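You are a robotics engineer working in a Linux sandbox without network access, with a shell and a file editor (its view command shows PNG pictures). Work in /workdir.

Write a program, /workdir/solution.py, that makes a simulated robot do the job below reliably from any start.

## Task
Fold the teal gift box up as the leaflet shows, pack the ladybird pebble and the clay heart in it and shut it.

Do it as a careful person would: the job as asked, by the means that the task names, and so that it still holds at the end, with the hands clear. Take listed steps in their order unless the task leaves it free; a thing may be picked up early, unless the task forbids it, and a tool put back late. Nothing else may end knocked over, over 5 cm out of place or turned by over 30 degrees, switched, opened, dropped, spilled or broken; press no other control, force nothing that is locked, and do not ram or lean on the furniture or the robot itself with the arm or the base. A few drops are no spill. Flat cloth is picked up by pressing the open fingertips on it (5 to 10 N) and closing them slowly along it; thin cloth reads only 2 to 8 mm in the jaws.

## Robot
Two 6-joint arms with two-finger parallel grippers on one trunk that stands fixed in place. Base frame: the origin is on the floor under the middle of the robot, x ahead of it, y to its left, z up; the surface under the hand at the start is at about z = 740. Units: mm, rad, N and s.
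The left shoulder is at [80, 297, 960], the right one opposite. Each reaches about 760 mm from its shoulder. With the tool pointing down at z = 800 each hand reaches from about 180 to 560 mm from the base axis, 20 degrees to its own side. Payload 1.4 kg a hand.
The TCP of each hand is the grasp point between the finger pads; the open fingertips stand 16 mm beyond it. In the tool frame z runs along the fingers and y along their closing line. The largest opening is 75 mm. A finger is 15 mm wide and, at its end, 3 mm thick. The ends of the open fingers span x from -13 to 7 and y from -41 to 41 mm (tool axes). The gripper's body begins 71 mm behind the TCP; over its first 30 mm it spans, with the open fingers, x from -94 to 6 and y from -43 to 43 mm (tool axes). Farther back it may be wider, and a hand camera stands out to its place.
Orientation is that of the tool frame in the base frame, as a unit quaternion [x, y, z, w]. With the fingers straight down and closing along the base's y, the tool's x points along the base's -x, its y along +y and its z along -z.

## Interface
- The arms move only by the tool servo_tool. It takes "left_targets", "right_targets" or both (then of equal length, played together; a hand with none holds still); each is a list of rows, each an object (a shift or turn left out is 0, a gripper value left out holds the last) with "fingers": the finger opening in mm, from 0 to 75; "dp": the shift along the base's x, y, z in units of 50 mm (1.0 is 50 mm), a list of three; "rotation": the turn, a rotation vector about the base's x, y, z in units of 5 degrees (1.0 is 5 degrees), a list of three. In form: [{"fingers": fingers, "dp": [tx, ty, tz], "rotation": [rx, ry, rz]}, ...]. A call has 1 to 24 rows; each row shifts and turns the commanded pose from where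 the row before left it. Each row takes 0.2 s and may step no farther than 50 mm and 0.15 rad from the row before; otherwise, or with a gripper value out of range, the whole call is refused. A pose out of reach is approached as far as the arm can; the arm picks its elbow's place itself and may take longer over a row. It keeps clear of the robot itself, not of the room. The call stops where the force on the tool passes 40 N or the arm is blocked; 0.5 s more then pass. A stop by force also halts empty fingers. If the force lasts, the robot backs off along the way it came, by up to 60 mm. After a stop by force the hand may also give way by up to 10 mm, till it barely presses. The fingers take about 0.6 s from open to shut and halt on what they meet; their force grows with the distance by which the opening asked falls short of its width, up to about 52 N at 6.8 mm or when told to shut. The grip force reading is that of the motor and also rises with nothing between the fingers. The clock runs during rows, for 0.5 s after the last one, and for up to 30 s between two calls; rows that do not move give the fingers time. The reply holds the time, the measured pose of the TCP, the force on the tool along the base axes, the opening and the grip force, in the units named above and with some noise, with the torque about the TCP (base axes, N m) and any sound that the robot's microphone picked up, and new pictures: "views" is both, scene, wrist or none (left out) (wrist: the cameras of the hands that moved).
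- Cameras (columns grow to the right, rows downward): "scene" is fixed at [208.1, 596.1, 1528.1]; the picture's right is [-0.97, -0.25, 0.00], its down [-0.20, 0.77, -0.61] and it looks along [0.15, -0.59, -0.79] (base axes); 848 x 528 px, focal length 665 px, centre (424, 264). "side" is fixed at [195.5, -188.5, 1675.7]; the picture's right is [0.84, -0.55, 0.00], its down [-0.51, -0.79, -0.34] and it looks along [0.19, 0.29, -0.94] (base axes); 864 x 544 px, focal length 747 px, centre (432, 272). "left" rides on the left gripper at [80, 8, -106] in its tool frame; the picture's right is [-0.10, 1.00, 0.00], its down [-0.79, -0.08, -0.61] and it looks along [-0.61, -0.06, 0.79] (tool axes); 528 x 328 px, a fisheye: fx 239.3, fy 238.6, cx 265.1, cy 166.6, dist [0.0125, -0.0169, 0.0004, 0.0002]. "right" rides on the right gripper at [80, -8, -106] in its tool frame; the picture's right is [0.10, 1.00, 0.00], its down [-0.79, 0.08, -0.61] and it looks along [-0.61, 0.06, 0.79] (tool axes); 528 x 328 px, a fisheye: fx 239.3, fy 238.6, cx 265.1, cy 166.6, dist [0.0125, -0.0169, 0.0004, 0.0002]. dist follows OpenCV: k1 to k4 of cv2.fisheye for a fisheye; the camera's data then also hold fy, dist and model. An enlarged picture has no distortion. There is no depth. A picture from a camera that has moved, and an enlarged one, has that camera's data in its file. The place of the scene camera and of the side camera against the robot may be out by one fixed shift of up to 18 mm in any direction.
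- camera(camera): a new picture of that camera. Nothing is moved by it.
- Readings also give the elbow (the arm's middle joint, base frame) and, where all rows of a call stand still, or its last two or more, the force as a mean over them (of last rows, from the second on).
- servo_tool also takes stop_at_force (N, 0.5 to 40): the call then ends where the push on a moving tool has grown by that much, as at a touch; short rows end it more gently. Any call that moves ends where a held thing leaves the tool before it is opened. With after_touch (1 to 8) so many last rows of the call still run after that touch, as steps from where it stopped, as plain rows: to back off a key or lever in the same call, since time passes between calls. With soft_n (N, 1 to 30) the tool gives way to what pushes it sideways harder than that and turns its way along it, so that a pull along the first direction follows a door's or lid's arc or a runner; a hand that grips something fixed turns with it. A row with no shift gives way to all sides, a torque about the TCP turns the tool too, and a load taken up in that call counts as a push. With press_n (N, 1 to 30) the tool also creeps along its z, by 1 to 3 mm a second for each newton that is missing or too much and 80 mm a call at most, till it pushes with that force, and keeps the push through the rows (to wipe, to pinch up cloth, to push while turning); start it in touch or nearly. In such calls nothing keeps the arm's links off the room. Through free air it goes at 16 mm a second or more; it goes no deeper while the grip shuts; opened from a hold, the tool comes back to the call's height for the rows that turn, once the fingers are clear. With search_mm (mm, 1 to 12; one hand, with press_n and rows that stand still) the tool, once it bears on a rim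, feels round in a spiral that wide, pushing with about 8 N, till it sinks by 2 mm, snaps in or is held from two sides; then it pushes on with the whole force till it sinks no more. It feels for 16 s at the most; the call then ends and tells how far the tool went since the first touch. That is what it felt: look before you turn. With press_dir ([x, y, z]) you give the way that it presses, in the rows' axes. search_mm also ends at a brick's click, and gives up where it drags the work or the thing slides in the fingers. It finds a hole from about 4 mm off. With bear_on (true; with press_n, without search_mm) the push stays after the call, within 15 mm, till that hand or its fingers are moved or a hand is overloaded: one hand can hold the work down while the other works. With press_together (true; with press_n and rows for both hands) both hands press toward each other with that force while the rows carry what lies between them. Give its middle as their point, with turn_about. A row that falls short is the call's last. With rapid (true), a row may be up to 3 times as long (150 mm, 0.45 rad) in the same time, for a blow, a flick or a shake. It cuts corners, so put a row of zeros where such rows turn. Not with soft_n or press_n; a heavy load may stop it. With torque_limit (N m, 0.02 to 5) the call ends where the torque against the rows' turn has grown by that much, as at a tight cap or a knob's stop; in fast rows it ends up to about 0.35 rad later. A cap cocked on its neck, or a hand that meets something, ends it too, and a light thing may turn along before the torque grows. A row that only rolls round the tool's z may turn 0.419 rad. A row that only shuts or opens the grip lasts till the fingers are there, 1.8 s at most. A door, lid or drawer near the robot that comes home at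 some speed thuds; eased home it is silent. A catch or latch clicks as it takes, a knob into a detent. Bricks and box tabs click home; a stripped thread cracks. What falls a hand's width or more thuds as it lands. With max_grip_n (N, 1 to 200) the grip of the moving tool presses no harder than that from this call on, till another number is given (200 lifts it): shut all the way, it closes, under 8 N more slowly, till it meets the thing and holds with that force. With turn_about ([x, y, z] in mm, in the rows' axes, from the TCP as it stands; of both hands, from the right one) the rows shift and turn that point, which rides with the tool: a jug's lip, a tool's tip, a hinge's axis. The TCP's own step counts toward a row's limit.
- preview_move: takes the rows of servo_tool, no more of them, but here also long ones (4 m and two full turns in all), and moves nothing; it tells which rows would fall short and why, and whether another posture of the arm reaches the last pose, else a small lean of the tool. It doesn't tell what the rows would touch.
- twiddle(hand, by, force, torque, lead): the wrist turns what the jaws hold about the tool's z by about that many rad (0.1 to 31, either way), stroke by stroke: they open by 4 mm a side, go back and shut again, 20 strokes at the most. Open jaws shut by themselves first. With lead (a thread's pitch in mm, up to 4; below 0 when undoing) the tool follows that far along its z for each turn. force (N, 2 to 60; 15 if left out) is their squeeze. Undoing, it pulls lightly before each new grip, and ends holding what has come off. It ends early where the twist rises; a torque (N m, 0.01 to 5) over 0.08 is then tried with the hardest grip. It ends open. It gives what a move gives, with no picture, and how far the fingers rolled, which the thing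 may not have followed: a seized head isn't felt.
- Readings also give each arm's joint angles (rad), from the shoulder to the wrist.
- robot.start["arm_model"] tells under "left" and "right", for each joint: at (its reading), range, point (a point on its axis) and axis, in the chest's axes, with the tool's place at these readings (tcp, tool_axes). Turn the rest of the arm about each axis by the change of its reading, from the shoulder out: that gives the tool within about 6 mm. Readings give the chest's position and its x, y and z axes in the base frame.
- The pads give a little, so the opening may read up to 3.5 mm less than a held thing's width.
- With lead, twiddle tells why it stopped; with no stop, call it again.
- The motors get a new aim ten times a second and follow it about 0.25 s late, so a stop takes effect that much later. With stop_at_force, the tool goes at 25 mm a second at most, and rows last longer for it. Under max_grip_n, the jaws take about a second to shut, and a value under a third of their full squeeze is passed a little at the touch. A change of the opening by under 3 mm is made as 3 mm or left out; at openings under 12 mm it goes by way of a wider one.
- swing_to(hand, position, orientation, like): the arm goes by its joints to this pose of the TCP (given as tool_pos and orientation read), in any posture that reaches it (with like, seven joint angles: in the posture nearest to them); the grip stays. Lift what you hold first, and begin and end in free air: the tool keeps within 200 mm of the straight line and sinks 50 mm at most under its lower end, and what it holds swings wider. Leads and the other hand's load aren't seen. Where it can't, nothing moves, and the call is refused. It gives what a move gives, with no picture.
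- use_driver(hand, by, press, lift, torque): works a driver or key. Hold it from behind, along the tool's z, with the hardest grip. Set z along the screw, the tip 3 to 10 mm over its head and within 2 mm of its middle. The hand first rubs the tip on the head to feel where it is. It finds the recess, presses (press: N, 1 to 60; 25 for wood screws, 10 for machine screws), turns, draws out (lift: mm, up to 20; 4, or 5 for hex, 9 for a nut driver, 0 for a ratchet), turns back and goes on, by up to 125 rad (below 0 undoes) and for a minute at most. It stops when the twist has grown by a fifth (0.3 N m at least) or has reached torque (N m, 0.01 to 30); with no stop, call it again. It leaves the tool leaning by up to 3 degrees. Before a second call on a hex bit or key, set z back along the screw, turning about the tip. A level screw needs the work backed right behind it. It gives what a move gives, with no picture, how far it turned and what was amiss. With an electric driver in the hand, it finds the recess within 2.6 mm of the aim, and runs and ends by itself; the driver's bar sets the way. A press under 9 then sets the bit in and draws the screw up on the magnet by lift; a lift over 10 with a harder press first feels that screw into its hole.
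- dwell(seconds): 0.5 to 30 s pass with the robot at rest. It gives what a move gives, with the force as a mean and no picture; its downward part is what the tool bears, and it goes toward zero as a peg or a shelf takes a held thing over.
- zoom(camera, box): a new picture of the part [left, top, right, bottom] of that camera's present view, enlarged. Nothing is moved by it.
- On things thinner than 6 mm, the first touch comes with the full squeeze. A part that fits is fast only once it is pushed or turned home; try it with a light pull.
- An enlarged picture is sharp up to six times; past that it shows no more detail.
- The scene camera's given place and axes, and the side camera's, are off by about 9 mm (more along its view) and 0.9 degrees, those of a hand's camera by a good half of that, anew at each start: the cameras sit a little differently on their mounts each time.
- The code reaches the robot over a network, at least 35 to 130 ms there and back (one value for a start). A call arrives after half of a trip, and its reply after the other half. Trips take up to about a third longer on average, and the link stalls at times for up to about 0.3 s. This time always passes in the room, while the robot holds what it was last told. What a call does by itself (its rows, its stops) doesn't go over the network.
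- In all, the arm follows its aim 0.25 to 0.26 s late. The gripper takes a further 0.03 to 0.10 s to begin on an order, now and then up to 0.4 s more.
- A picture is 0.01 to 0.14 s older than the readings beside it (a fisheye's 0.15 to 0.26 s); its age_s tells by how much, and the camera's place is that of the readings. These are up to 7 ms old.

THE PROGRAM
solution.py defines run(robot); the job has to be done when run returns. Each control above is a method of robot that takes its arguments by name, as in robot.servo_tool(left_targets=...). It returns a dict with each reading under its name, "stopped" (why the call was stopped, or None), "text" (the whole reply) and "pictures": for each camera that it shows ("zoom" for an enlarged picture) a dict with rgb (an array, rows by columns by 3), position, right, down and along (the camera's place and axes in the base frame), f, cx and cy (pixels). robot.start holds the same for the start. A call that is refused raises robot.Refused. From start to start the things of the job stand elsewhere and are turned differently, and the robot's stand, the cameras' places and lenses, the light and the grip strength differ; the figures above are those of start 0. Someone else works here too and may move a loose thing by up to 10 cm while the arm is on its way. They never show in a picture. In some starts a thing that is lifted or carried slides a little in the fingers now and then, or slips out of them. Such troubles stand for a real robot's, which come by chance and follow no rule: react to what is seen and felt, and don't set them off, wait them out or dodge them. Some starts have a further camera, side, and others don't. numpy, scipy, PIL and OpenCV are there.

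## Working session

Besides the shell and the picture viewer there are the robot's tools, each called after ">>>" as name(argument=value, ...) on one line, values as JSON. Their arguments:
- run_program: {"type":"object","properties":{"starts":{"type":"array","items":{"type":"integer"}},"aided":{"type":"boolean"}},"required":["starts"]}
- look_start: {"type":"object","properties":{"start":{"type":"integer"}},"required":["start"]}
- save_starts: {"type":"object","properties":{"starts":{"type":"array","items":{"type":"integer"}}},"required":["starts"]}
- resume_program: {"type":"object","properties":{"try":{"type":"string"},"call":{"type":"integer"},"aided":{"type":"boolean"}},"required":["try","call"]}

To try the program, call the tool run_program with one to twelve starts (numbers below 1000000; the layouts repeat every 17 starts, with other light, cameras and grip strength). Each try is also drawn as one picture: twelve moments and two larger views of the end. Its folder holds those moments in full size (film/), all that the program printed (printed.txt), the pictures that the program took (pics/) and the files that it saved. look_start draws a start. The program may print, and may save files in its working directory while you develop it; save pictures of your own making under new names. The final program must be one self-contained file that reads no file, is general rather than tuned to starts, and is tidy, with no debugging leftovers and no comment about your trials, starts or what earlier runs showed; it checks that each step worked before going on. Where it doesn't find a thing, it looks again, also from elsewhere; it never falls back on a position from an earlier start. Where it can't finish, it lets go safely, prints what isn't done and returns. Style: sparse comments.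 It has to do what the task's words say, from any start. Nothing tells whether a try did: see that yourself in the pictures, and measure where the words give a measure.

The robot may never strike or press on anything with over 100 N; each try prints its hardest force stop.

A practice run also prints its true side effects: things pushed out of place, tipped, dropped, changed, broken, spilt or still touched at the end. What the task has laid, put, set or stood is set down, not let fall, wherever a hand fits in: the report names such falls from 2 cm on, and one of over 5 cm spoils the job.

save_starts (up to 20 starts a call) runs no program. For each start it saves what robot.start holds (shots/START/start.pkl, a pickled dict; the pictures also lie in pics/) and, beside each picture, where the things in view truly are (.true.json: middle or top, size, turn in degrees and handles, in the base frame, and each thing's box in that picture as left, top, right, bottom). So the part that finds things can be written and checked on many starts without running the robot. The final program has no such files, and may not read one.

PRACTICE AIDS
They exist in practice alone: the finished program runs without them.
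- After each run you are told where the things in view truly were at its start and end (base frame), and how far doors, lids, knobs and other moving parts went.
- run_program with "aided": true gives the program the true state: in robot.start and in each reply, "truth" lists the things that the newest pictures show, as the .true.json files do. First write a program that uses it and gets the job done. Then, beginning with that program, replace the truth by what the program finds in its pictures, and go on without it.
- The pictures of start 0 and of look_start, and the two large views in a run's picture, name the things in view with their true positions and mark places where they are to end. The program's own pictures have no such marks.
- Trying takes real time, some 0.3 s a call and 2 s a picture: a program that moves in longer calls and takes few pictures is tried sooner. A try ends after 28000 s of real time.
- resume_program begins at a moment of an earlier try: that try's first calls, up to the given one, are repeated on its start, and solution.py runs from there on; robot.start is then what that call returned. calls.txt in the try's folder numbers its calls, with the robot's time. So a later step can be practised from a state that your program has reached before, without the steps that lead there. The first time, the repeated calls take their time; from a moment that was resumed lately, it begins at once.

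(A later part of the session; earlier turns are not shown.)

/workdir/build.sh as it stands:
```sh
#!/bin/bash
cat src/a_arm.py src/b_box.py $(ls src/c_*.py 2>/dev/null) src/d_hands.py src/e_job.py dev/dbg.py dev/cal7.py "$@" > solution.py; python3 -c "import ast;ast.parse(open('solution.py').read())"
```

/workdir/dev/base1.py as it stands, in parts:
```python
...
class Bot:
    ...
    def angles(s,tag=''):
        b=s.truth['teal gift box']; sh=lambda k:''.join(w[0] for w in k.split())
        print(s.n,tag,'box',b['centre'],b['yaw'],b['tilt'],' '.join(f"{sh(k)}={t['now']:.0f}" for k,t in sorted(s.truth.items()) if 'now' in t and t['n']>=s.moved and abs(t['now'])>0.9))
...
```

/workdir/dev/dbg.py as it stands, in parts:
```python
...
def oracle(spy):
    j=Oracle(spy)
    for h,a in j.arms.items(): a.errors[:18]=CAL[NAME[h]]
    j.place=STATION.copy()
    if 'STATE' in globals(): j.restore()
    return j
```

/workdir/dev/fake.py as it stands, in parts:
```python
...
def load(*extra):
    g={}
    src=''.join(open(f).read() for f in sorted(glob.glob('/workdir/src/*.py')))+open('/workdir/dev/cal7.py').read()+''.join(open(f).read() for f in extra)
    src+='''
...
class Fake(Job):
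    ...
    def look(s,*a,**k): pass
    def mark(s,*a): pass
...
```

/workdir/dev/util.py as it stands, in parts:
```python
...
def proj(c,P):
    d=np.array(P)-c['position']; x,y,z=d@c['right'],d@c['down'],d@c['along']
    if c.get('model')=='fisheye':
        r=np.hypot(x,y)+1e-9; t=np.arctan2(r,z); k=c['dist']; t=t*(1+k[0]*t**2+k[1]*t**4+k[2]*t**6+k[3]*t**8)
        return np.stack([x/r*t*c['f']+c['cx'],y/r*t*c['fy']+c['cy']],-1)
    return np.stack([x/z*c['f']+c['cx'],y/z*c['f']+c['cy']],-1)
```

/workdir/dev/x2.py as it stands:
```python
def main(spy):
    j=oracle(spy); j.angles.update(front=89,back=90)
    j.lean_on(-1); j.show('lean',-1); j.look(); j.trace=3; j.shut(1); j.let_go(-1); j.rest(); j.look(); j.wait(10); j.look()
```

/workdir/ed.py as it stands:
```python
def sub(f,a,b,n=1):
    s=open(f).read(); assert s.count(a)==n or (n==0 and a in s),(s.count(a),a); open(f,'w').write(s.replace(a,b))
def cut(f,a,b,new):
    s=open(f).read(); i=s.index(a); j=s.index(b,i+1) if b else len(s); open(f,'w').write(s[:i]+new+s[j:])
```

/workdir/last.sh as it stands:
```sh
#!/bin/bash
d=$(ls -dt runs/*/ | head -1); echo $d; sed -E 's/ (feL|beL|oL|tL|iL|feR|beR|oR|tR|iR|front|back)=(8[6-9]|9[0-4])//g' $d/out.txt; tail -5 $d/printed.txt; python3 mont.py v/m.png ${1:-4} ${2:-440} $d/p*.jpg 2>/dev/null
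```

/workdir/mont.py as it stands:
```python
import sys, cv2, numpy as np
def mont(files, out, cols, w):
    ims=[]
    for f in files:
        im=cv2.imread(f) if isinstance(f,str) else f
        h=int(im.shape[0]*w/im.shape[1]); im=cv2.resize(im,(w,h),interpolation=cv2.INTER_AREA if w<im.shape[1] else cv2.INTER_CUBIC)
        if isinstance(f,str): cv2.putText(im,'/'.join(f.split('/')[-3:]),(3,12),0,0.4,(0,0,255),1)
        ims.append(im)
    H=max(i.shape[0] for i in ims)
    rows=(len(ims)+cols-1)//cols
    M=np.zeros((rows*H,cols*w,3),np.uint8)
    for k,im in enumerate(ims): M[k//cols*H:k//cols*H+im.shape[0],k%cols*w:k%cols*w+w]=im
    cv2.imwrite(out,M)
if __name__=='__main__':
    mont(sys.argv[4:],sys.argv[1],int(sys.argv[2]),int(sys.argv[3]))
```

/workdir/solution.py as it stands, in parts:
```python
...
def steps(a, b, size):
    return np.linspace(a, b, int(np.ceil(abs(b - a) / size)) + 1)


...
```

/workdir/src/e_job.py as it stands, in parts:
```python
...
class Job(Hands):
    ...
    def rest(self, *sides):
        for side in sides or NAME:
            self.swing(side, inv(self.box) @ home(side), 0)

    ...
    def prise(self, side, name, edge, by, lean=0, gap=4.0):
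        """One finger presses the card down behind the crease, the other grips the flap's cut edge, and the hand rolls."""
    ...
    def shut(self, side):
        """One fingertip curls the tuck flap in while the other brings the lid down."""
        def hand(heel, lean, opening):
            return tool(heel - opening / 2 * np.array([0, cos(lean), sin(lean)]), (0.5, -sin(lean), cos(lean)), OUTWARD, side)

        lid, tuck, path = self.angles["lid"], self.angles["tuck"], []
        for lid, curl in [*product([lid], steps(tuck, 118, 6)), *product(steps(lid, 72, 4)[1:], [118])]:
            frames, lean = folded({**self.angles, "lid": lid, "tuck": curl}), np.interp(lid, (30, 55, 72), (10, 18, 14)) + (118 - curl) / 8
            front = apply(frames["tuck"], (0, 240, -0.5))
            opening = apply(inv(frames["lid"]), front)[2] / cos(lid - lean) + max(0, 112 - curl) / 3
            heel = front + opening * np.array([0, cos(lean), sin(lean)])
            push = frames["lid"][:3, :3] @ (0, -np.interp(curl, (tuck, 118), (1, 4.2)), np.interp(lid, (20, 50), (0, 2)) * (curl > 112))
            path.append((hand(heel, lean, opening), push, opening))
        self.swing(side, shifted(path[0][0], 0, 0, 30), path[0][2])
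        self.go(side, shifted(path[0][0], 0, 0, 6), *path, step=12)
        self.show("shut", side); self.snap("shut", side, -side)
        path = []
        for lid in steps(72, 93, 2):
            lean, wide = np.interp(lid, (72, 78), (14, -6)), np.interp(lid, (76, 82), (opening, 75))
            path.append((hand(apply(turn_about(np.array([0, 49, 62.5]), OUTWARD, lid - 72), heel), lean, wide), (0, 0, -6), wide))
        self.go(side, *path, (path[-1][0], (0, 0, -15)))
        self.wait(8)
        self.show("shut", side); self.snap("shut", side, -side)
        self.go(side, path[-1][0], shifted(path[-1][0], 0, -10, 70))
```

>>> resume_program(try="087_start7", call=355, aided=true)

```text
start 7: the program ran to its end; ended at 670 s after 43 calls; force stops 0; side effects: none; picture: runs/089_start7/film.png
truly, at the start (base frame, mm): teal gift box middle [364.0, -8.0, 741.0], turned -98.0 degrees; ladybird pebble middle [286.0, 249.0, 751.0], turned -126.0 degrees; teal gift box inside top [368.0, -8.0, 743.0], turned -98.0 degrees; clay heart middle [290.0, -398.0, 748.0], turned -104.0 degrees; teal gift box right inner wall middle [340.0, -187.0, 741.0], turned to -0.0 degrees (shut 90.0, open 0.0); teal gift box right wall top middle [345.0, -154.0, 741.0], turned to -0.0 degrees (shut 90.0, open 0.0); teal gift box right outer wall middle [349.0, -121.0, 741.0], turned to -0.0 degrees (shut 90.0, open 0.0); teal gift box right back ear middle [428.0, -118.0, 741.0], turned to 0.0 degrees (shut 90.0, open 0.0); teal gift box right lid wing middle [507.0, -122.0, 741.0], turned to 0.0 degrees (shut 90.0, open 0.0); teal gift box right front ear middle [273.0, -98.0, 741.0], turned to -0.0 degrees (shut 90.0, open 0.0); teal gift box left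 front ear middle [300.0, 103.0, 741.0], turned to -0.0 degrees (shut 90.0, open 0.0); teal gift box front wall middle [286.0, 3.0, 741.0], turned to 0.0 degrees (shut 90.0, open 0.0); teal gift box back wall middle [443.0, -18.0, 741.0], turned to -0.0 degrees (shut 90.0, open 0.0); teal gift box left outer wall middle [379.0, 105.0, 741.0], turned to -0.0 degrees (shut 90.0, open 0.0); teal gift box left wall top middle [384.0, 139.0, 741.0], turned to -0.0 degrees (shut 90.0, open 0.0); teal gift box lid middle [520.0, -28.0, 741.0], turned to -0.0 degrees (shut 90.0, open 0.0)
truly, at the end (base frame, mm): teal gift box middle [452.0, -2.0, 741.0], turned -87.0 degrees; ladybird pebble middle [286.0, 249.0, 751.0], turned -126.0 degrees; teal gift box inside top [456.0, -2.0, 743.0], turned -87.0 degrees; clay heart middle [290.0, -398.0, 748.0], turned -104.0 degrees; teal gift box right wall top middle [456.0, -82.0, 802.0], turned to 90.8 degrees (shut 90.0, open 0.0); teal gift box left wall top middle [447.0, 78.0, 802.0], turned to 93.4 degrees (shut 90.0, open 0.0); teal gift box right outer wall middle [456.0, -86.0, 772.0], turned to 89.5 degrees (shut 90.0, open 0.0); teal gift box left outer wall middle [447.0, 81.0, 772.0], turned to 89.6 degrees (shut 90.0, open 0.0); teal gift box right inner wall middle [456.0, -78.0, 773.0], turned to 88.5 degrees (shut 90.0, open 0.0); teal gift box right lid wing middle [457.0, -70.0, 778.0], turned to 99.3 degrees (shut 90.0, open 0.0); teal gift box left inner wall middle [447.0, 74.0, 772.0], turned to 85.9 degrees (shut 90.0, open 0.0); teal gift box left lid wing middle [449.0, 66.0, 778.0], turned to 99.2 degrees (shut 90.0, open 0.0); teal gift box front wall middle [402.0, -5.0, 772.0], turned to 89.2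 degrees (shut 90.0, open 0.0); teal gift box lid middle [452.0, -2.0, 800.0], turned to 91.5 degrees (shut 90.0, open 0.0); teal gift box tuck flap middle [405.0, -5.0, 771.0], turned to 88.1 degrees (shut 90.0, open 0.0); white one-by-four window frame middle [322.0, -493.0, 761.0], turned 93.0 degrees
truly, parts that move: teal gift box right inner wall turns from 90 (shut) to 0 (open) degrees: -0 at the start, -0 to 88.5 on the way, 88.5 at the end; teal gift box right wall top turns from 90 (shut) to 0 (open) degrees: -0 at the start, -0 to 90.9 on the way, 90.8 at the end; teal gift box right outer wall turns from 90 (shut) to 0 (open) degrees: -0 at the start, -0 to 89.5 on the way, 89.5 at the end; teal gift box right back ear turns from 90 (shut) to 0 (open) degrees: 0 at the start, 0 to 0 on the way, 0 at the end; teal gift box right lid wing turns from 90 (shut) to 0 (open) degrees: 0 at the start, 0 to 99.4 on the way, 99.3 at the end; teal gift box right front ear turns from 90 (shut) to 0 (open) degrees: -0 at the start, -0 to 89.4 on the way, 89.4 at the end; teal gift box left front ear turns from 90 (shut) to 0 (open) degrees: -0 at the start, -0 to 90.9 on the way, 90.9 at the end; teal gift box front wall turns from 90 (shut) to 0 (open) degrees: 0 at the start, 0 to 89.5 on the way, 89.2 at the end
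```

```bash
cd /workdir && ./last.sh 6 300
```

```text
runs/089_start7/
357 lean L p [-83.9 -13.9  55.6] err [-3.4 -3.9 -3.9] F [-5.3 -2.1 20.3] o 13.0 g 5.1 q [ 11.  41. 104.  17.  45.  22.]
362 t=608 look [441.0, -1.0, 741.0] -91.0 0 tuck=68 wL=99 wR=99
   365 3 [  0.  38. 174.] e [ 0. -3. -2.] [-1. -0.  0.] F [ 2. -4.  0.] o 49.6 g 0.0 [441.0, -1.0, 741.0] -91.0 tuck=80 wL=99 wR=99
   366 6 [  2.  33. 160.] e [ 2. -4. -4.] [-1. -1. -0.] F [ 2. -2.  2.] o 46.6 g 0.1 [441.0, -1.0, 741.0] -91.0 lid=4 tuck=96 wL=99 wR=99
   367 9 [  2.  27. 147.] e [ 2. -8. -5.] [-2. -1. -0.] F [ 2. -4.  1.] o 38.1 g 0.1 [441.0, -1.0, 741.0] -91.0 lid=7 tuck=111 wL=99 wR=99
   368 12 [  1.  19. 141.] e [  1. -10.  -2.] [-2. -1. -0.] F [-3.  6.  7.] o 35.2 g 0.5 [441.0, -1.0, 741.0] -91.0 lid=12 tuck=116 wL=99 wR=99
   369 15 [  2.  11. 135.] e [ 2. -4.  0.] [-1. -0. -0.] F [-2.  3.  5.] o 35.2 g 0.9 [441.0, -1.0, 741.0] -91.0 lid=19 tuck=116 wL=99 wR=99
   370 18 [  2.  -4. 118.] e [ 2. -7. -5.] [-2. -1.  0.] F [-4.  5.  5.] o 35.4 g 1.2 [441.0, -1.0, 741.0] -91.0 lid=34 tuck=116 wL=99 wR=99
   371 21 [  2. -11. 107.] e [ 2. -5. -3.] [-1. -1. -0.] F [-2.  1.  3.] o 37.8 g 0.8 [442.0, -1.0, 741.0] -90.0 lid=45 tuck=112 wL=99 wR=99
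   372 24 [  3. -15.  94.] e [ 3. -2. -2.] [-0. -1. -0.] F [-1.  1.  4.] o 40.8 g 1.5 [444.0, -1.0, 741.0] -88.0 lid=56 tuck=109 wL=99 wR=99
   373 27 [  3. -11.  83.] e [3. 2. 3.] [ 1. -1. -1.] F [ 3. -5.  3.] o 47.4 g 1.2 [444.0, -1.0, 741.0] -88.0 lid=60 tuck=114 wL=99 wR=99
   374 30 [ 3. -1. 72.] e [3. 5. 8.] [ 1. -1. -1.] F [ 3. -9.  6.] o 65.0 g 5.0 [444.0, -1.0, 741.0] -88.0 lid=59 tuck=116 wL=99 wR=99
374 shut R p [ 3.4 -0.7 71.8] err [3.4 4.6 7.7] F [ 3.2 -8.6  5.7] o 65.0 g 5.0 q [ 40.  33. 101.  16.  81. -55.]
376 t=630 shut [444.0, -1.0, 741.0] -88.0 0 lid=59 tuck=116 wL=99 wR=99
  >> 377 stopped in row 3 (right hand): the held thing left the tool; the commanded pose is now the measured one
   378 3 [-1.  3. 77.] e [-1. 10.  7.] [2. 0. 0.] F [ 1. -2. 11.] o 63.2 g 2.3 [451.0, -2.0, 741.0] -87.0 lid=56 tuck=116 wL=99 wR=99
   379 6 [-2. -3. 71.] e [-2. 10. -0.] [3. 1. 0.] F [-1.  1.  7.] o 74.4 g 0.0 [451.0, -2.0, 741.0] -87.0 lid=78 tuck=100 wL=99 wR=99
   380 9 [-2. -3. 69.] e [-2. 10.  0.] [3. 1. 0.] F [2. 0. 7.] o 74.4 g 0.2 [451.0, -2.0, 741.0] -87.0 lid=82 tuck=97 wL=99 wR=99
   381 12 [-3. -4. 68.] e [-3. 10.  2.] [2. 1. 0.] F [ 3. -3.  9.] o 74.4 g 0.0 [451.0, -2.0, 741.0] -87.0 lid=84 tuck=95 wL=99 wR=99
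   382 15 [-1. -5. 63.] e [-1.  8. -4.] [ 2. -0.  0.] F [ 2. -4. 17.] o 74.2 g 0.1 [451.0, -2.0, 741.0] -87.0 lid=92 tuck=88 wL=99 wR=99
383 shut R p [-0.8 -4.7 63.2] err [-0.8  8.6 -3.6] F [ 2.  -2.5 17.8] o 74.2 g 0.1 q [ 36.  45.  78.  41.  69. -55.]
385 t=646 shut [451.0, -2.0, 741.0] -87.0 0 lid=92 tuck=88 wL=99 wR=99
393 t=658 look [452.0, -2.0, 741.0] -87.0 0 lid=92 tuck=88 wL=99 wR=99
398 t=670 look [452.0, -2.0, 741.0] -87.0 0 lid=92 tuck=88 wL=99 wR=99
```

View /workdir/v/m.png

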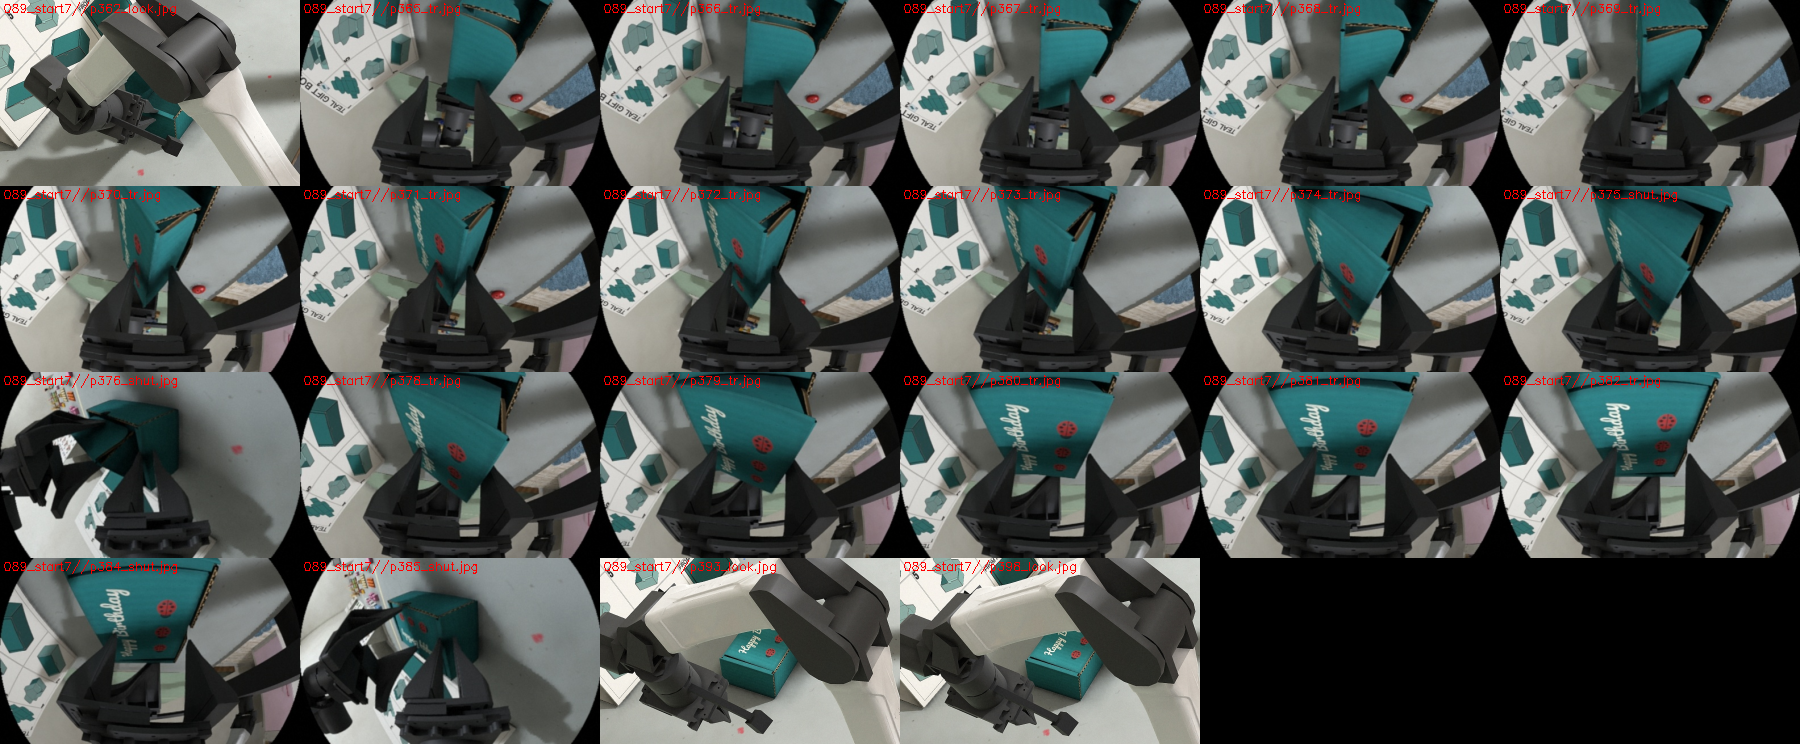

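```bash
cd /workdir && python3 - <<'E'
from ed import *
f='src/e_job.py'
sub(f,'steps(lid, 72, 4)','steps(lid, 69, 4)')
sub(f,'np.interp(lid, (30, 55, 72), (10, 18, 14))','np.interp(lid, (25, 69), (10, 30))')
sub(f,'steps(72, 93, 2)','steps(69, 93, 1)')
sub(f,'np.interp(lid, (72, 78), (14, -6)), np.interp(lid, (76, 82), (opening, 75))','np.interp(lid, (69, 73), (30, -2)), np.interp(lid, (69, 71, 74), (opening, opening + 5, 75))')
sub(f,'lid - 72','lid - 69')
E
./build.sh runs/087_start7/mark_wings.txt dev/x2.py; cat t6.py dev/track0.py dev/util.py; sed -n '/^def run/,$p' runs/004_start7/solution.py; sed -n '/^def main/,$p' runs/027_start7/solution.py
```

```text
import sys; sys.path.insert(0,'dev')
from track0 import *
from scipy.optimize import least_squares
np.set_printoptions(precision=2)
A=lambda c:Rot.from_matrix(np.stack([c['right'],c['down'],c['along']],1)).as_matrix()
ims=[];SAVE={}
for st in (7,15):
  start,out=pickle.load(open(f'v/fit{st}.pkl','rb'))
  for hand in ('left','right'):
    ch=Chain(start['arm_model'][hand],np.array([0,0,960.]))
    D=[];mounts=[];V=[]
    for h,cmd,r,c,ok,q_,n,med in out:
        if h!=hand or med>.25 or ok.sum()<150: continue
        c0=r['pictures'][h]; p=np.array(r[h+'_tool_pos']); R=Rot.from_quat(r[h+'_orientation']).as_matrix(); q=np.array(r[h+'_joint angles'])[[0,1,3,4,5,6]]
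        q,_=ch.inverse(p,R,q); tp,tR,pts,ax=ch.forward(q)
        ms=[(1.47,(pts[1]+pts[2])/2,1),(.98,(pts[2]+pts[3])/2,2),(.47,pts[4],3),(.4,pts[5],4),(.6,p+R@[-44,0,-95],5)]
        tau=np.array([sum(ax[j]@np.cross(x-pts[j],[0,0,-9.81e-3*m]) for m,x,l in ms if l>=j) for j in range(6)])
        qc,_=ch.inverse(*cmd,q)
        q=q+np.radians(tau*[0,.05,.02,.45,.5,0]-np.tanh((qc-q)/.001)*[.12,.04,0,0,.04,.05])
        mounts.append(np.r_[R.T@(c0['position']-p),Rot.from_matrix(R.T@A(c0)).as_rotvec()]); D.append((q,c['position'],A(c)))
        if r[h+'_opening']>70: V.append(c0['rgb'].max(2)); o=r[h+'_opening']
    m=np.mean(mounts,0)
    def f(x):
        e=[]
        for q,cp,cR in D:
            p,R,_,_=ch.forward(q+x[:6]); B=rot(x[9:12]); p=ch.point[0]+B@(p-ch.point[0])+x[6:9]; R=B@R
            P=p+R@(m[:3]+x[12:15]); C=R@rot(x[15:18])@rot(m[3:])
            e+=[*(P+200*C[:,2]-cp-200*cR[:,2])/.5,*Rot.from_matrix(C@cR.T).as_rotvec()/.002]
        return np.r_[e,x/np.r_[[.01]*3,[.03]*3,[5]*3,[.012]*3,[5]*3,[.007]*3]]
    s=least_squares(f,np.zeros(18),x_scale='jac'); x=s.x
    print(st,hand,o,m[:3],np.degrees(x[:6]),x[6:9],np.degrees(x[9:12]),x[12:15],np.degrees(x[15:]),s.fun[:-18].reshape(-1,6).std(0))
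    open(f'dev/cal{st}.py','w' if hand=='left' else 'a').write(('CAL={}\n' if hand=='left' else '')+f'CAL[{hand!r}]={x.round(5).tolist()}\n')
    C=rot(x[15:18])@rot(m[3:]); c=dict(c0,position=m[:3]+x[12:15],right=C[:,0],down=C[:,1],along=C[:,2])
    Vm=np.sort(V,0)[-2]; SAVE[st,hand]=(c,Vm)
    k=5; Y,Z=np.meshgrid(np.arange(-75,75,1/k),np.arange(25,-75,-1/k))
    uv=proj(c,np.stack([0*Y+6.5,Y,Z],-1)).astype('f4'); im=cv2.cvtColor(np.clip(cv2.remap(Vm,uv[...,0],uv[...,1],cv2.INTER_CUBIC)*1.6,0,255).astype('u1'),8)
    for y in range(-70,75,10): cv2.line(im,((y+75)*k,0),((y+75)*k,2000),(0,200,255),1); cv2.putText(im,str(y),((y+75)*k,12),0,.4,(0,0,255))
    for z in range(-70,25,10): cv2.line(im,(0,(25-z)*k),(2000,(25-z)*k),(0,200,255),1); cv2.putText(im,str(z),(0,(25-z)*k),0,.4,(0,0,255))
    ims.append(im)
cv2.imwrite('v/m.png',np.vstack([np.hstack(ims[:2]),np.hstack(ims[2:])])); pickle.dump(SAVE,open('v/fing.pkl','wb'))
from util import *
from kin import *
from scipy import ndimage as ndi
def arc(c,r,a0,a1,n): return [(c[0]+r*np.cos(a),c[1]+r*np.sin(a)) for a in np.radians(np.linspace(a0,a1,n))]
# chains of the right half, card on the left of the direction of travel
CH=[[(11,-110),(80.3,-110)],[(81,-108.2),(100,-106.5),(125,-91.5),(125,-56)],[(127,-50.6),(145,-50.6)],[(146,-46.5),(210.7,-43.8),(210.7,-11)],[(210.7,11),(210.7,43.8),(146,46.5)],[(145,50.6),(127,50.6)],
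[(125,56),(125,91.5),(100,106.5)],[(92,119.5),(101,126),(113,138),(124.3,153),(124.3,181),(74,199)],[(67.5,208),(67.5,240)],[(47,261),(0,261)],[(74.7,-10),(74.7,10)],[(79.5,10),(79.5,-10)]]
def samples(step=3):
    P,N,I=[],[],[]; k=0
    for ch in CH:
        for a,b in zip(ch,ch[1:]):
            a,b=np.array(a),np.array(b); L=np.linalg.norm(b-a); t=(b-a)/L
            for s in np.arange(2,L-1.5,step):
                for m in (1,-1):
                    P.append([*((a+t*s)*[m,1]),0]); N.append([t[1]*m,-t[0],0]); I.append(k)
            k+=1
    return np.array(P),np.array(N),np.array(I)
SP,SN,SI=samples()
def teal(rgb):
    f=rgb.astype('f4'); return cv2.GaussianBlur((f[...,1]+f[...,2])/2-f[...,0],(0,0),.7)
def samp(im,uv): return ndi.map_coordinates(im,[uv[...,1],uv[...,0]],order=1,mode='nearest')
def match(c,T,V,P,N,rng):
    uv=proj(c,P); t=proj(c,P+np.cross(N,[0,0,1]))-uv; n=np.stack([t[:,1],-t[:,0]],1); n/=np.linalg.norm(n,axis=1)[:,None]
    n*=np.sign(np.sum(n*(proj(c,P+N)-uv),1))[:,None]
    s=np.arange(-rng-3,rng+3.01,.5); L=uv[:,None]+s[None,:,None]*n[:,None]
    pr=samp(T,L); g=(pr[:,4:-8]-pr[:,8:-4]); k=np.clip(g.argmax(1),1,g.shape[1]-2); i=np.arange(len(P))
    a,b,d=g[i,k-1],g[i,k],g[i,k+1]; off=s[k+6]+.5*np.clip(.5*(a-d)/np.minimum(a-2*b+d,-1e-6),-1,1)
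    q=uv+n*off[:,None]; h,w=T.shape
    ok=(b>10)&(q[:,0]>4)&(q[:,0]<w-5)&(q[:,1]>4)&(q[:,1]<h-5)&(samp(V,q+4*n)>.7*samp(V,q-3*n))&(b>=a)&(b>=d)
    return ok,q,n
def moved(c,x):
    R=rot(x[3:]); d=dict(c); d['position']=c['position']+x[:3]
    for k in ('right','down','along'): d[k]=R@c[k]
    return d
def fitcam(c,P,N,rngs=(25,18,12,8,5,3,2,2)):
    T=teal(c['rgb']); V=cv2.GaussianBlur(c['rgb'].astype('f4').mean(2),(0,0),1)
    for rng in rngs:
        ok,q,n=match(c,T,V,P,N,rng)
        for it in range(3):
            f=lambda x:np.sum((proj(moved(c,x),P[ok])-q[ok])*n[ok],1)
            r=f(np.zeros(6)); J=np.stack([(f(e*1e-4)-r)/1e-4 for e in np.eye(6)],1)
            w=1/(1+(r/(rng*.25))**2); H=(J.T*w)@J+np.diag([.01]*3+[100]*3)
            c=moved(c,-np.linalg.solve(H,(J.T*w)@r))
    return c,ok,q,n,r,H
import numpy as np, json, cv2, pickle, glob
from scipy.spatial.transform import Rotation as Rot
np.set_printoptions(precision=1, suppress=True, linewidth=200)
def pic(f):
    c={k:(np.array(v) if isinstance(v,list) else v) for k,v in json.load(open(f[:-4]+'.json')).items()}
    c['rgb']=cv2.imread(f)[...,::-1].copy(); return c
def proj(c,P):
    d=np.array(P)-c['position']; x,y,z=d@c['right'],d@c['down'],d@c['along']
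    if c.get('model')=='fisheye':
        r=np.hypot(x,y)+1e-9; t=np.arctan2(r,z); k=c['dist']; t=t*(1+k[0]*t**2+k[1]*t**4+k[2]*t**6+k[3]*t**8)
        return np.stack([x/r*t*c['f']+c['cx'],y/r*t*c['fy']+c['cy']],-1)
    return np.stack([x/z*c['f']+c['cx'],y/z*c['f']+c['cy']],-1)
def run(robot):
    try: main(Bot(robot))
    finally: pickle.dump(LOG,open('log.pkl','wb'))
import numpy as np
from scipy.spatial.transform import Rotation as Rot

def rot(v):
    return Rot.from_rotvec(v).as_matrix()

class Chain:
    def __init__(self, model, chest):
        keep = [0, 1, 3, 4, 5, 6]
        self.at = np.array(model['at'])[keep]
        self.range = np.array(model['range'])[keep]
        self.point = np.array(model['point'])[keep] + chest
        self.axis = np.array(model['axis'])[keep]
        self.axis /= np.linalg.norm(self.axis, axis=1)[:, None]
        self.tcp = np.array(model['tcp']) + chest
        self.axes = Rot.from_matrix(np.array(model['tool_axes']).T).as_matrix()

    def forward(self, q):
        R, t = np.eye(3), np.zeros(3)
        points, axes = [], []
        turns = Rot.from_rotvec(self.axis * (q - self.at)[:, None]).as_matrix()
        for p, a, Q in zip(self.point, self.axis, turns):
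            points.append(R @ p + t); axes.append(R @ a)
            t = t + R @ (p - Q @ p); R = R @ Q
        return R @ self.tcp + t, R @ self.axes, np.array(points), np.array(axes)

    def inverse(self, p, R, q=None):
        q = self.at.copy() if q is None else q.copy()
        for _ in range(60):
            tp, tR, pts, ax = self.forward(q)
            e = np.r_[p - tp, 200 * Rot.from_matrix(R @ tR.T).as_rotvec()]
            if np.linalg.norm(e) < .05: break
            J = np.c_[np.cross(ax, tp - pts), 200 * ax].T
            d = np.linalg.solve(J.T @ J + 30 * np.eye(6), J.T @ e)
            q = np.clip(q + d * min(1, .4 / np.abs(d).max()), *self.range.T)
        return q, np.linalg.norm(e)
def main(b):
    rng=np.random.default_rng(1)
    park={'left':([250,420,960],DOWN),'right':([250,-420,960],DOWN)}
    b.go(**park)
    c=np.array(b.truth['teal gift box']['centre'])
    shots=[]
    for h,sg in (('left',1),('right',-1)):
        ch=Chain(b.r.start['arm_model'][h],np.array([0,0,960.]))
        k=0
        while k<22:
            p=c+[rng.uniform(-90,90),sg*rng.uniform(-60,170),rng.uniform(50,200)]
            R=rz(-sg*rng.uniform(-10,100))@ry(-rng.uniform(-10,45))@DOWN
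            R=R@rz(rng.uniform(-80,80))
            q,e=ch.inverse(p,R,np.array([.5,.4,1.5,1.,1.57,0]))
            if e>1 or np.min(np.abs(q[:,None]-ch.range))<.1: continue
            cam=p+R@[80,0,-106]; d=R@[-.4,0,.9]
            if cam[2]<840 or d[2]>-.5: continue
            hit=cam+d*(743-cam[2])/d[2]
            if np.linalg.norm(hit-c)>150: continue
            if Rot.from_matrix(R@b.cmd[h][1].T).magnitude()>2: continue
            b.go(**{h:(p,R),'f'+h[0]:[75,0,40][k%3]},still=3,views='wrist'); k+=1
            shots.append((h,b.cmd[h],b.last))
        b.go(**{h:[(b.cmd[h][0]*[1,1,0]+[0,0,950],DOWN),park[h]]})
    pickle.dump((b.r.start,shots),open('cal.pkl','wb'))
def main(spy):
    j=oracle(spy); j.hold(-1,-10,15)
    for k in range(3):
        if j.angles['back']>8: break
        j.prise(1,'back',(87,194.3),(.34,.94),34,(6,7,8)[k],1.1); j.look()
    if j.angles['back']<3: return
    j.let_go(-1); j.hold(-1,165,10)
    pre,path=j.sweep(1,'back',(80,195),(.8,.05,1),OUTWARD,138,1.2,12)
    j.swing({1:shifted(pre,0,0,40)}); j.go(1,pre)
    for k in range(0,len(path),8): j.go(1,*path[k:k+8]); j.show('sw',1); j.snap('sw')
    j.wait(8); j.go(1,*[p[0] for p in path[::-1][:14]]); j.go(1,shifted(j.aim(1),100,0,0)); j.let_go(-1); j.rest(); j.look(); j.mark('back')
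```

>>> resume_program(try="087_start7", call=355, aided=true)

```text
start 7: the program ran to its end; ended at 673 s after 46 calls; force stops 0; side effects: none; picture: runs/090_start7/film.png
truly, at the start (base frame, mm): teal gift box middle [364.0, -8.0, 741.0], turned -98.0 degrees; ladybird pebble middle [286.0, 249.0, 751.0], turned -126.0 degrees; teal gift box inside top [368.0, -8.0, 743.0], turned -98.0 degrees; clay heart middle [290.0, -398.0, 748.0], turned -104.0 degrees; teal gift box right inner wall middle [340.0, -187.0, 741.0], turned to -0.0 degrees (shut 90.0, open 0.0); teal gift box right wall top middle [345.0, -154.0, 741.0], turned to -0.0 degrees (shut 90.0, open 0.0); teal gift box right outer wall middle [349.0, -121.0, 741.0], turned to -0.0 degrees (shut 90.0, open 0.0); teal gift box right back ear middle [428.0, -118.0, 741.0], turned to 0.0 degrees (shut 90.0, open 0.0); teal gift box right lid wing middle [507.0, -122.0, 741.0], turned to 0.0 degrees (shut 90.0, open 0.0); teal gift box right front ear middle [273.0, -98.0, 741.0], turned to -0.0 degrees (shut 90.0, open 0.0); teal gift box left front ear middle [300.0, 103.0, 741.0], turned to -0.0 degrees (shut 90.0, open 0.0); teal gift box front wall middle [286.0, 3.0, 741.0], turned to 0.0 degrees (shut 90.0, open 0.0); teal gift box back wall middle [443.0, -18.0, 741.0], turned to -0.0 degrees (shut 90.0, open 0.0); teal gift box left outer wall middle [379.0, 105.0, 741.0], turned to -0.0 degrees (shut 90.0, open 0.0); teal gift box left wall top middle [384.0, 139.0, 741.0], turned to -0.0 degrees (shut 90.0, open 0.0); teal gift box lid middle [520.0, -28.0, 741.0], turned to -0.0 degrees (shut 90.0, open 0.0)
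truly, at the end (base frame, mm): teal gift box middle [441.0, -1.0, 741.0], turned -90.0 degrees; ladybird pebble middle [286.0, 249.0, 751.0], turned -126.0 degrees; teal gift box inside top [445.0, -1.0, 743.0], turned -90.0 degrees; clay heart middle [290.0, -398.0, 748.0], turned -104.0 degrees; teal gift box right wall top middle [441.0, -82.0, 802.0], turned to 90.9 degrees (shut 90.0, open 0.0); teal gift box left wall top middle [441.0, 79.0, 802.0], turned to 93.5 degrees (shut 90.0, open 0.0); teal gift box right outer wall middle [441.0, -85.0, 772.0], turned to 89.5 degrees (shut 90.0, open 0.0); teal gift box left outer wall middle [441.0, 82.0, 772.0], turned to 89.6 degrees (shut 90.0, open 0.0); teal gift box right inner wall middle [441.0, -78.0, 773.0], turned to 88.4 degrees (shut 90.0, open 0.0); teal gift box right lid wing middle [443.0, -70.0, 778.0], turned to 99.3 degrees (shut 90.0, open 0.0); teal gift box left inner wall middle [441.0, 75.0, 772.0], turned to 85.9 degrees (shut 90.0, open 0.0); teal gift box left lid wing middle [443.0, 67.0, 778.0], turned to 99.2 degrees (shut 90.0, open 0.0); teal gift box lid middle [442.0, -1.0, 800.0], turned to 91.5 degrees (shut 90.0, open 0.0); teal gift box front wall middle [392.0, -1.0, 772.0], turned to 89.2 degrees (shut 90.0, open 0.0); teal gift box tuck flap middle [395.0, -1.0, 771.0], turned to 88.1 degrees (shut 90.0, open 0.0); white one-by-four window frame middle [322.0, -493.0, 761.0], turned 93.0 degrees
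truly, parts that move: teal gift box right inner wall turns from 90 (shut) to 0 (open) degrees: -0 at the start, -0 to 88.4 on the way, 88.4 at the end; teal gift box right wall top turns from 90 (shut) to 0 (open) degrees: -0 at the start, -0 to 90.9 on the way, 90.9 at the end; teal gift box right outer wall turns from 90 (shut) to 0 (open) degrees: -0 at the start, -0 to 89.6 on the way, 89.5 at the end; teal gift box right back ear turns from 90 (shut) to 0 (open) degrees: 0 at the start, 0 to 89.4 on the way, 89.4 at the end; teal gift box right lid wing turns from 90 (shut) to 0 (open) degrees: 0 at the start, 0 to 99.4 on the way, 99.3 at the end; teal gift box right front ear turns from 90 (shut) to 0 (open) degrees: -0 at the start, -0 to 89.4 on the way, 89.4 at the end; teal gift box left front ear turns from 90 (shut) to 0 (open) degrees: -0 at the start, -0 to 91.1 on the way, 91.1 at the end; teal gift box front wall turns from 90 (shut) to 0 (open) degrees: 0 at the start, 0 to 89.5 on the way, 89.2 at the end
```

```bash
cd /workdir && ./last.sh 6 300 | sed 's/ wL=99 wR=99//' | tail -22
```

```text
   368 12 [  2.  21. 141.] e [ 2. -8. -2.] [-2. -0. -0.] F [-2.  4.  8.] o 35.2 g 1.0 [441.0, -1.0, 741.0] -91.0 lid=11 tuck=116
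   369 15 [  2.  12. 136.] e [ 2. -2.  2.] [-1. -0. -0.] F [-2.  2.  6.] o 35.2 g 0.4 [441.0, -1.0, 741.0] -91.0 lid=18 tuck=116
   370 18 [  3.  -4. 117.] e [ 3. -6. -5.] [-2. -1. -0.] F [-2.  2.  4.] o 35.4 g 1.4 [441.0, -1.0, 741.0] -91.0 lid=34 tuck=116
   371 21 [  3. -11. 109.] e [ 3. -3. -1.] [-1. -0. -0.] F [-3.  2.  4.] o 35.5 g 3.0 [441.0, -1.0, 741.0] -91.0 lid=42 tuck=116
   372 24 [  3. -16.  97.] e [ 3. -2.  1.] [-0. -1. -0.] F [-2.  0.  5.] o 39.4 g 3.5 [441.0, -1.0, 741.0] -91.0 lid=51 tuck=116
   373 27 [  3. -18.  83.] e [ 3. -1.  2.] [ 0. -1. -0.] F [-1. -3.  5.] o 41.6 g 3.5 [441.0, -1.0, 741.0] -91.0 lid=61 tuck=116
   374 30 [  3. -18.  73.] e [ 3. -0.  1.] [ 0. -0. -0.] F [ 1. -4.  6.] o 43.8 g 2.2 [442.0, -1.0, 741.0] -90.0 lid=70 tuck=115
374 shut R p [  3.1 -17.9  73. ] err [ 3.1 -0.2  1.4] F [ 1.4 -4.3  5.5] o 43.8 g 2.2 q [ 46.  26. 120.  -7.  93. -55.]
376 t=628 shut [442.0, -1.0, 741.0] -90.0 0 lid=70 tuck=115
   377 3 [  3. -28.  66.] e [ 3. -5. -9.] [-1. -1.  0.] F [ 2. -3.  2.] o 48.6 g 0.8 [442.0, -1.0, 741.0] -90.0 lid=83 tuck=96
   378 6 [  3. -37.  67.] e [  3.   1. -12.] [ 1. -1.  0.] F [-1.  0.  2.] o 74.7 g 0.3 [442.0, -1.0, 741.0] -90.0 lid=89 tuck=91
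   379 9 [  3. -37.  67.] e [  3.   2. -10.] [ 1. -1.  0.] F [-2.  3.  3.] o 74.7 g 0.5 [442.0, -1.0, 741.0] -90.0 lid=89 tuck=90
   380 12 [  3. -37.  65.] e [  3.   2. -10.] [ 1. -1.  0.] F [-2.  3.  4.] o 74.7 g 0.5 [442.0, -1.0, 741.0] -90.0 lid=92 tuck=88
   381 15 [  3. -38.  64.] e [ 3.  2. -7.] [ 1. -1.  0.] F [ 1. -0.  4.] o 74.7 g 0.4 [442.0, -1.0, 741.0] -90.0 lid=92 tuck=88
   382 18 [  3. -38.  64.] e [ 3.  2. -5.] [ 1. -1.  0.] F [-0.  0.  6.] o 74.7 g 0.0 [442.0, -1.0, 741.0] -90.0 lid=92 tuck=88
   383 21 [  3. -38.  64.] e [ 3.  2. -3.] [ 1. -1.  0.] F [0. 1. 7.] o 74.7 g 0.1 [442.0, -1.0, 741.0] -90.0 lid=92 tuck=88
   384 24 [  3. -38.  63.] e [ 3.  2. -0.] [ 1. -1.  0.] F [-1.  2.  9.] o 74.6 g 0.1 [442.0, -1.0, 741.0] -90.0 lid=92 tuck=88
   385 27 [  5. -38.  61.] e [ 5.  2. -2.] [ 1. -1. -0.] F [ 0.  1. 18.] o 74.6 g 0.0 [442.0, -1.0, 741.0] -90.0 lid=92 tuck=88
386 shut R p [  4.4 -38.3  61. ] err [ 4.4  1.9 -1.8] F [ 0.3  0.5 17.1] o 74.6 g 0.1 q [ 39.  37.  93.  32.  72. -52.]
388 t=649 shut [442.0, -1.0, 741.0] -90.0 0 lid=92 tuck=88
396 t=662 look [441.0, -1.0, 741.0] -90.0 0 lid=92 tuck=88
401 t=673 look [441.0, -1.0, 741.0] -90.0 0 lid=92 tuck=88
```

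```bash
cd /workdir && sed -n '/def prise/,/def sweep/p' runs/027_start7/solution.py; cut -c1-200 runs/027_start7/out.txt | head -30; cat > t13.py <<'E'
import sys; sys.path.insert(0,'dev')
from util import *
ims=[]
for st in range(17):
    s=pickle.load(open(f'shots/{st}/start.pkl','rb')); k=3.2
    Y,X=np.meshgrid(np.arange(560,-560,-k),np.arange(900,60,-k)); P=np.stack([X,Y,0*X+740],-1)
    L=[]
    for n,c in s['pictures'].items():
        c={a:np.array(b) if isinstance(b,list) else b for a,b in c.items()}
        uv=proj(c,P).astype('f4'); L.append((n,cv2.remap(c['rgb'],uv[...,0],uv[...,1],1)))
    L=dict(L); im=np.zeros_like(L['scene'])
    for n in ('side','scene','left','right'):
        if n in L:
            m=(L[n].max(2)>60)&((n in('side','scene'))|((Y>0) if n=='left' else (Y<=0))); im[m]=L[n][m]
    im=np.ascontiguousarray(im[...,::-1])
    for x in (200,400,600): cv2.line(im,(0,int((900-x)/k)),(12,int((900-x)/k)),(0,0,255),2)
    cv2.rectangle(im,(int((560-211)/k),int((900-661)/k)),(int((560+211)/k),int((900-290)/k)),(0,255,255),1)
    cv2.putText(im,str(st),(5,18),0,.6,(0,0,255),2); ims.append(im)
ims+=[0*im]*3
cv2.imwrite('v/m.png',np.vstack([np.hstack(ims[i:i+5]) for i in range(0,20,5)]))
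E
python3 t13.py
```

```text
    def prise(self, side, name, point, normal, by, push, lift):
        """Pushes a fingertip against the cut edge of a flap that lies low and lifts it by friction."""
        panel, start = PANELS[name], max(0, self.angles[name])
        normal = unit([*normal, 0])
        camera = np.cross(normal, UP) * (side if abs(normal[0]) > 0.7 else side * np.sign(normal[1]))
        flap = lambda a: turn_about(panel.hinge, panel.axis, a)
        edge = apply(flap(start), [*point, 0])
        T = tool(edge * (1, 1, 0) + 2.7 * normal, UP + 0.16 * normal, camera)
        before, down = shifted(T, *7 * normal), np.array([0, 0, -4.0])
        self.swing({side: shifted(before, 0, 0, 30 + edge[2])}, 0)
        self.go(side, shifted(before, 0, 0, 8), before, (before, down), (T, down - 2 * normal), (T, down - push * normal), (T, down / 4 - push * normal), step=10)
        path = [(flap(a) @ T, flap(start + a)[:3, :3] @ (-push * normal + (0, 0, lift * min(1, a / 12)))) for a in [0.5, 1, 2, *steps(4, by, 3)]]
        self.go(side, *path, step=12)
        self.wait(3)
        self.show("prise", side); self.snap("prise", side)
        P = path[-1][0]
        self.go(side, P, shifted(P, *25 * normal + (0, 0, 10)), shifted(P, *25 * normal + (0, 0, 25)))

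    def sweep(self, side, name, point, wrist, camera, end, force=0.8, bite=9, inward=None):
20 prise R p [ 85.6 135.2  60.9] err [ -2.3 -37.2 -22.1] F [-2.9  3.  -0.5] o 0.0 q [ 28.  29. 107.  27. 102. -28.]
21 t=35 prise [341.0, -45.0, 741.0] -113.0 0 
27 t=38 look [341.0, -45.0, 741.0] -113.0 0 
31 prise R p [ 83.1 169.4  76.8] err [-4.8 -3.  -6.1] F [-0.9  8.2  1.7] o 0.0 q [ 26.  29. 106.  23. 107. -30.]
32 t=50 prise [341.0, -45.0, 741.0] -113.0 0 back=23 lid=14 wR=2
37 t=52 look [341.0, -45.0, 741.0] -113.0 0 back=6 lid=-2
41 prise R p [ 85.  173.   78.9] err [-2.9  1.1 -3.7] F [0.5 9.5 1.4] o 0.0 q [ 26.  28. 106.  23. 107. -29.]
42 t=65 prise [341.0, -45.0, 741.0] -113.0 0 back=28 lid=15
47 t=67 look [341.0, -45.0, 741.0] -113.0 0 back=8 lid=-2
53 sw R p [ 77.5 164.   95.5] err [-2.5  9.9  1.4] F [-1.5  5.7 -1.3] o 0.0 q [  9.  23. 112.  21.  59. -56.]
54 t=80 sw [340.0, -45.0, 748.0] -114.0 3 back=33 lid=9 wR=2
55 sw R p [ 79.5  57.4 136.9] err [-0.5  2.6  1.5] F [-0.4  5.3  2.5] o 0.0 q [ 19.   1. 129.  21.  63. -44.]
56 t=82 sw [340.0, -45.0, 742.0] -114.0 0 back=82 lid=9 wR=3
57 sw R p [ 81. -41. 100.] err [ 1.  -1.4 -2. ] F [-1.5  5.8  0.2] o 0.0 q [ 36. -10. 149.   6.  70. -29.]
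58 t=85 sw [340.0, -45.0, 742.0] -114.0 0 lid=8 wR=3
59 sw R p [ 81.4 -50.3  91.7] err [ 1.4 -1.4 -1.4] F [-0.8  3.3  1.9] o 0.0 q [ 38. -10. 151.   3.  72. -27.]
60 t=86 sw [340.0, -45.0, 742.0] -114.0 0 lid=8 wR=3
69 t=105 look [340.0, -45.0, 741.0] -114.0 0 back=77
MARK back 69
```

View /workdir/v/m.png

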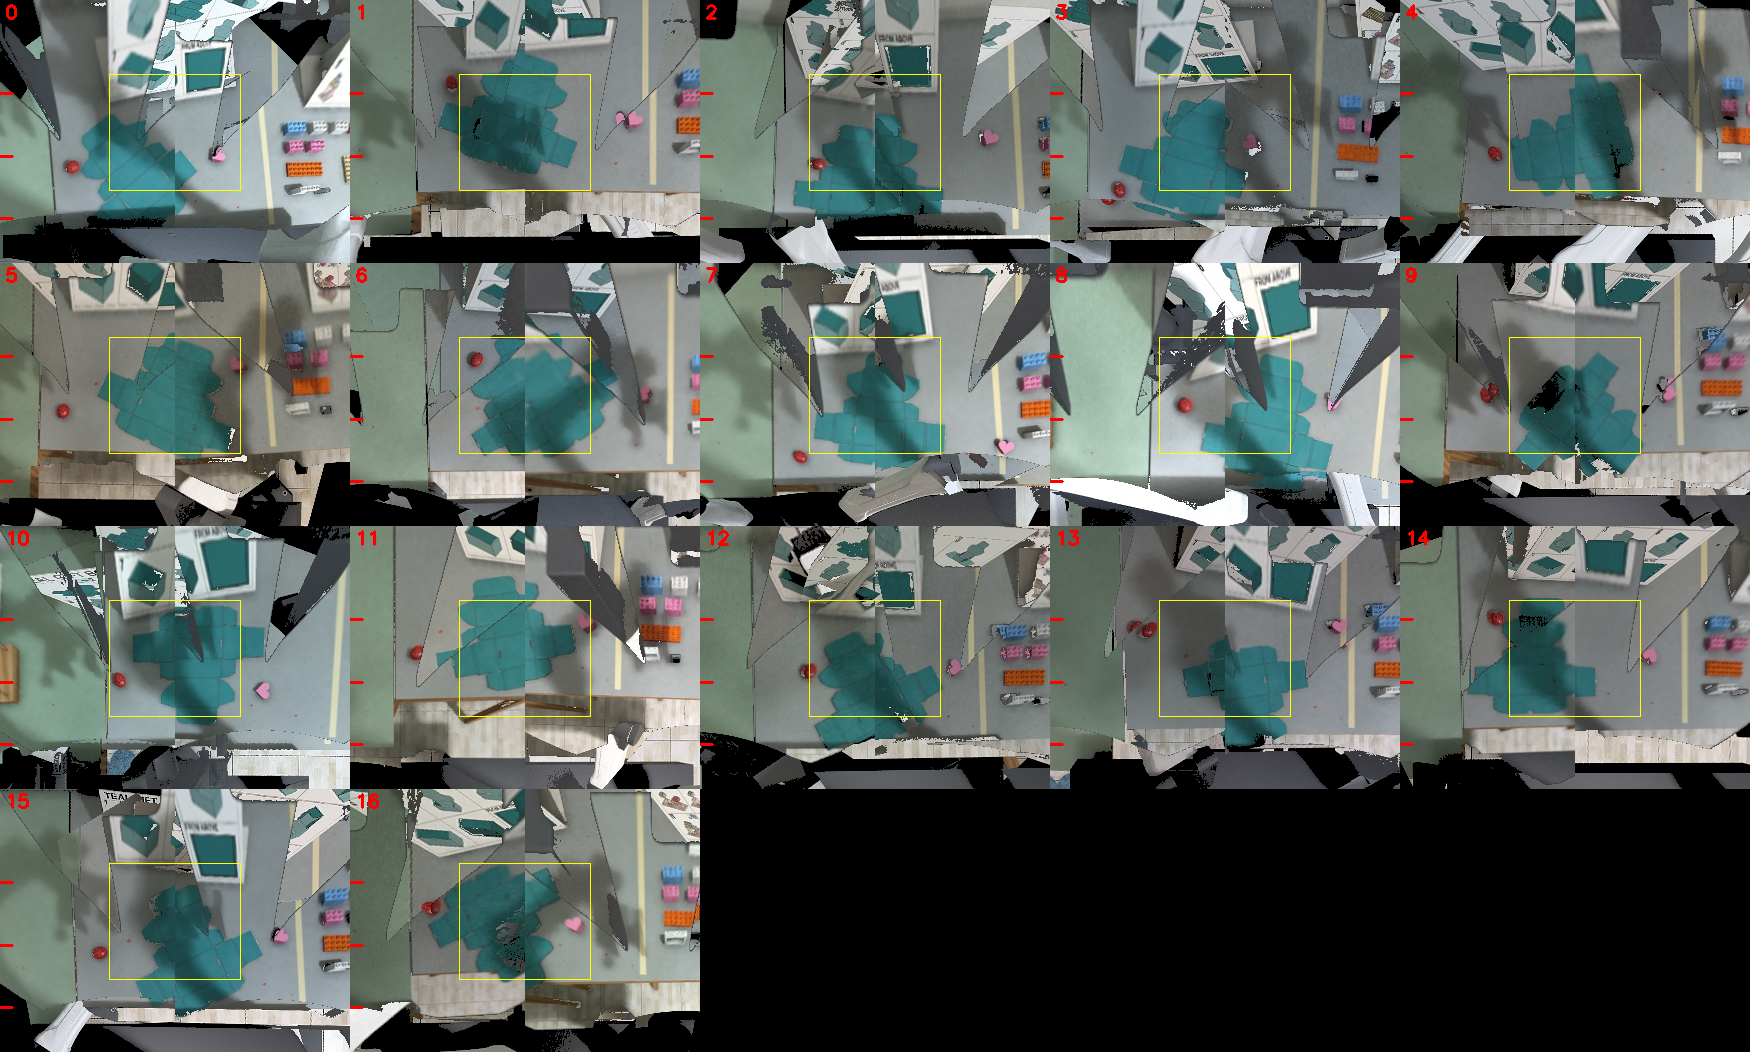

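```bash
cd /workdir && cat > dev/x2.py <<'E'
def main(spy):
    j=oracle(spy); j.place=np.array([364.,-8,-98]); j.rest(); j.look(); j.mark('flat')
    j.prise(1,'back',(90,107.6),30,gap=3); j.rest(1); j.look(); j.mark('p1')
    if j.angles['back']<5:
        j.prise(-1,'back',(-90,107.6),30,gap=3); j.rest(-1); j.look(); j.mark('p2')
E
./build.sh dev/x2.py
```

```text
(no output)
```

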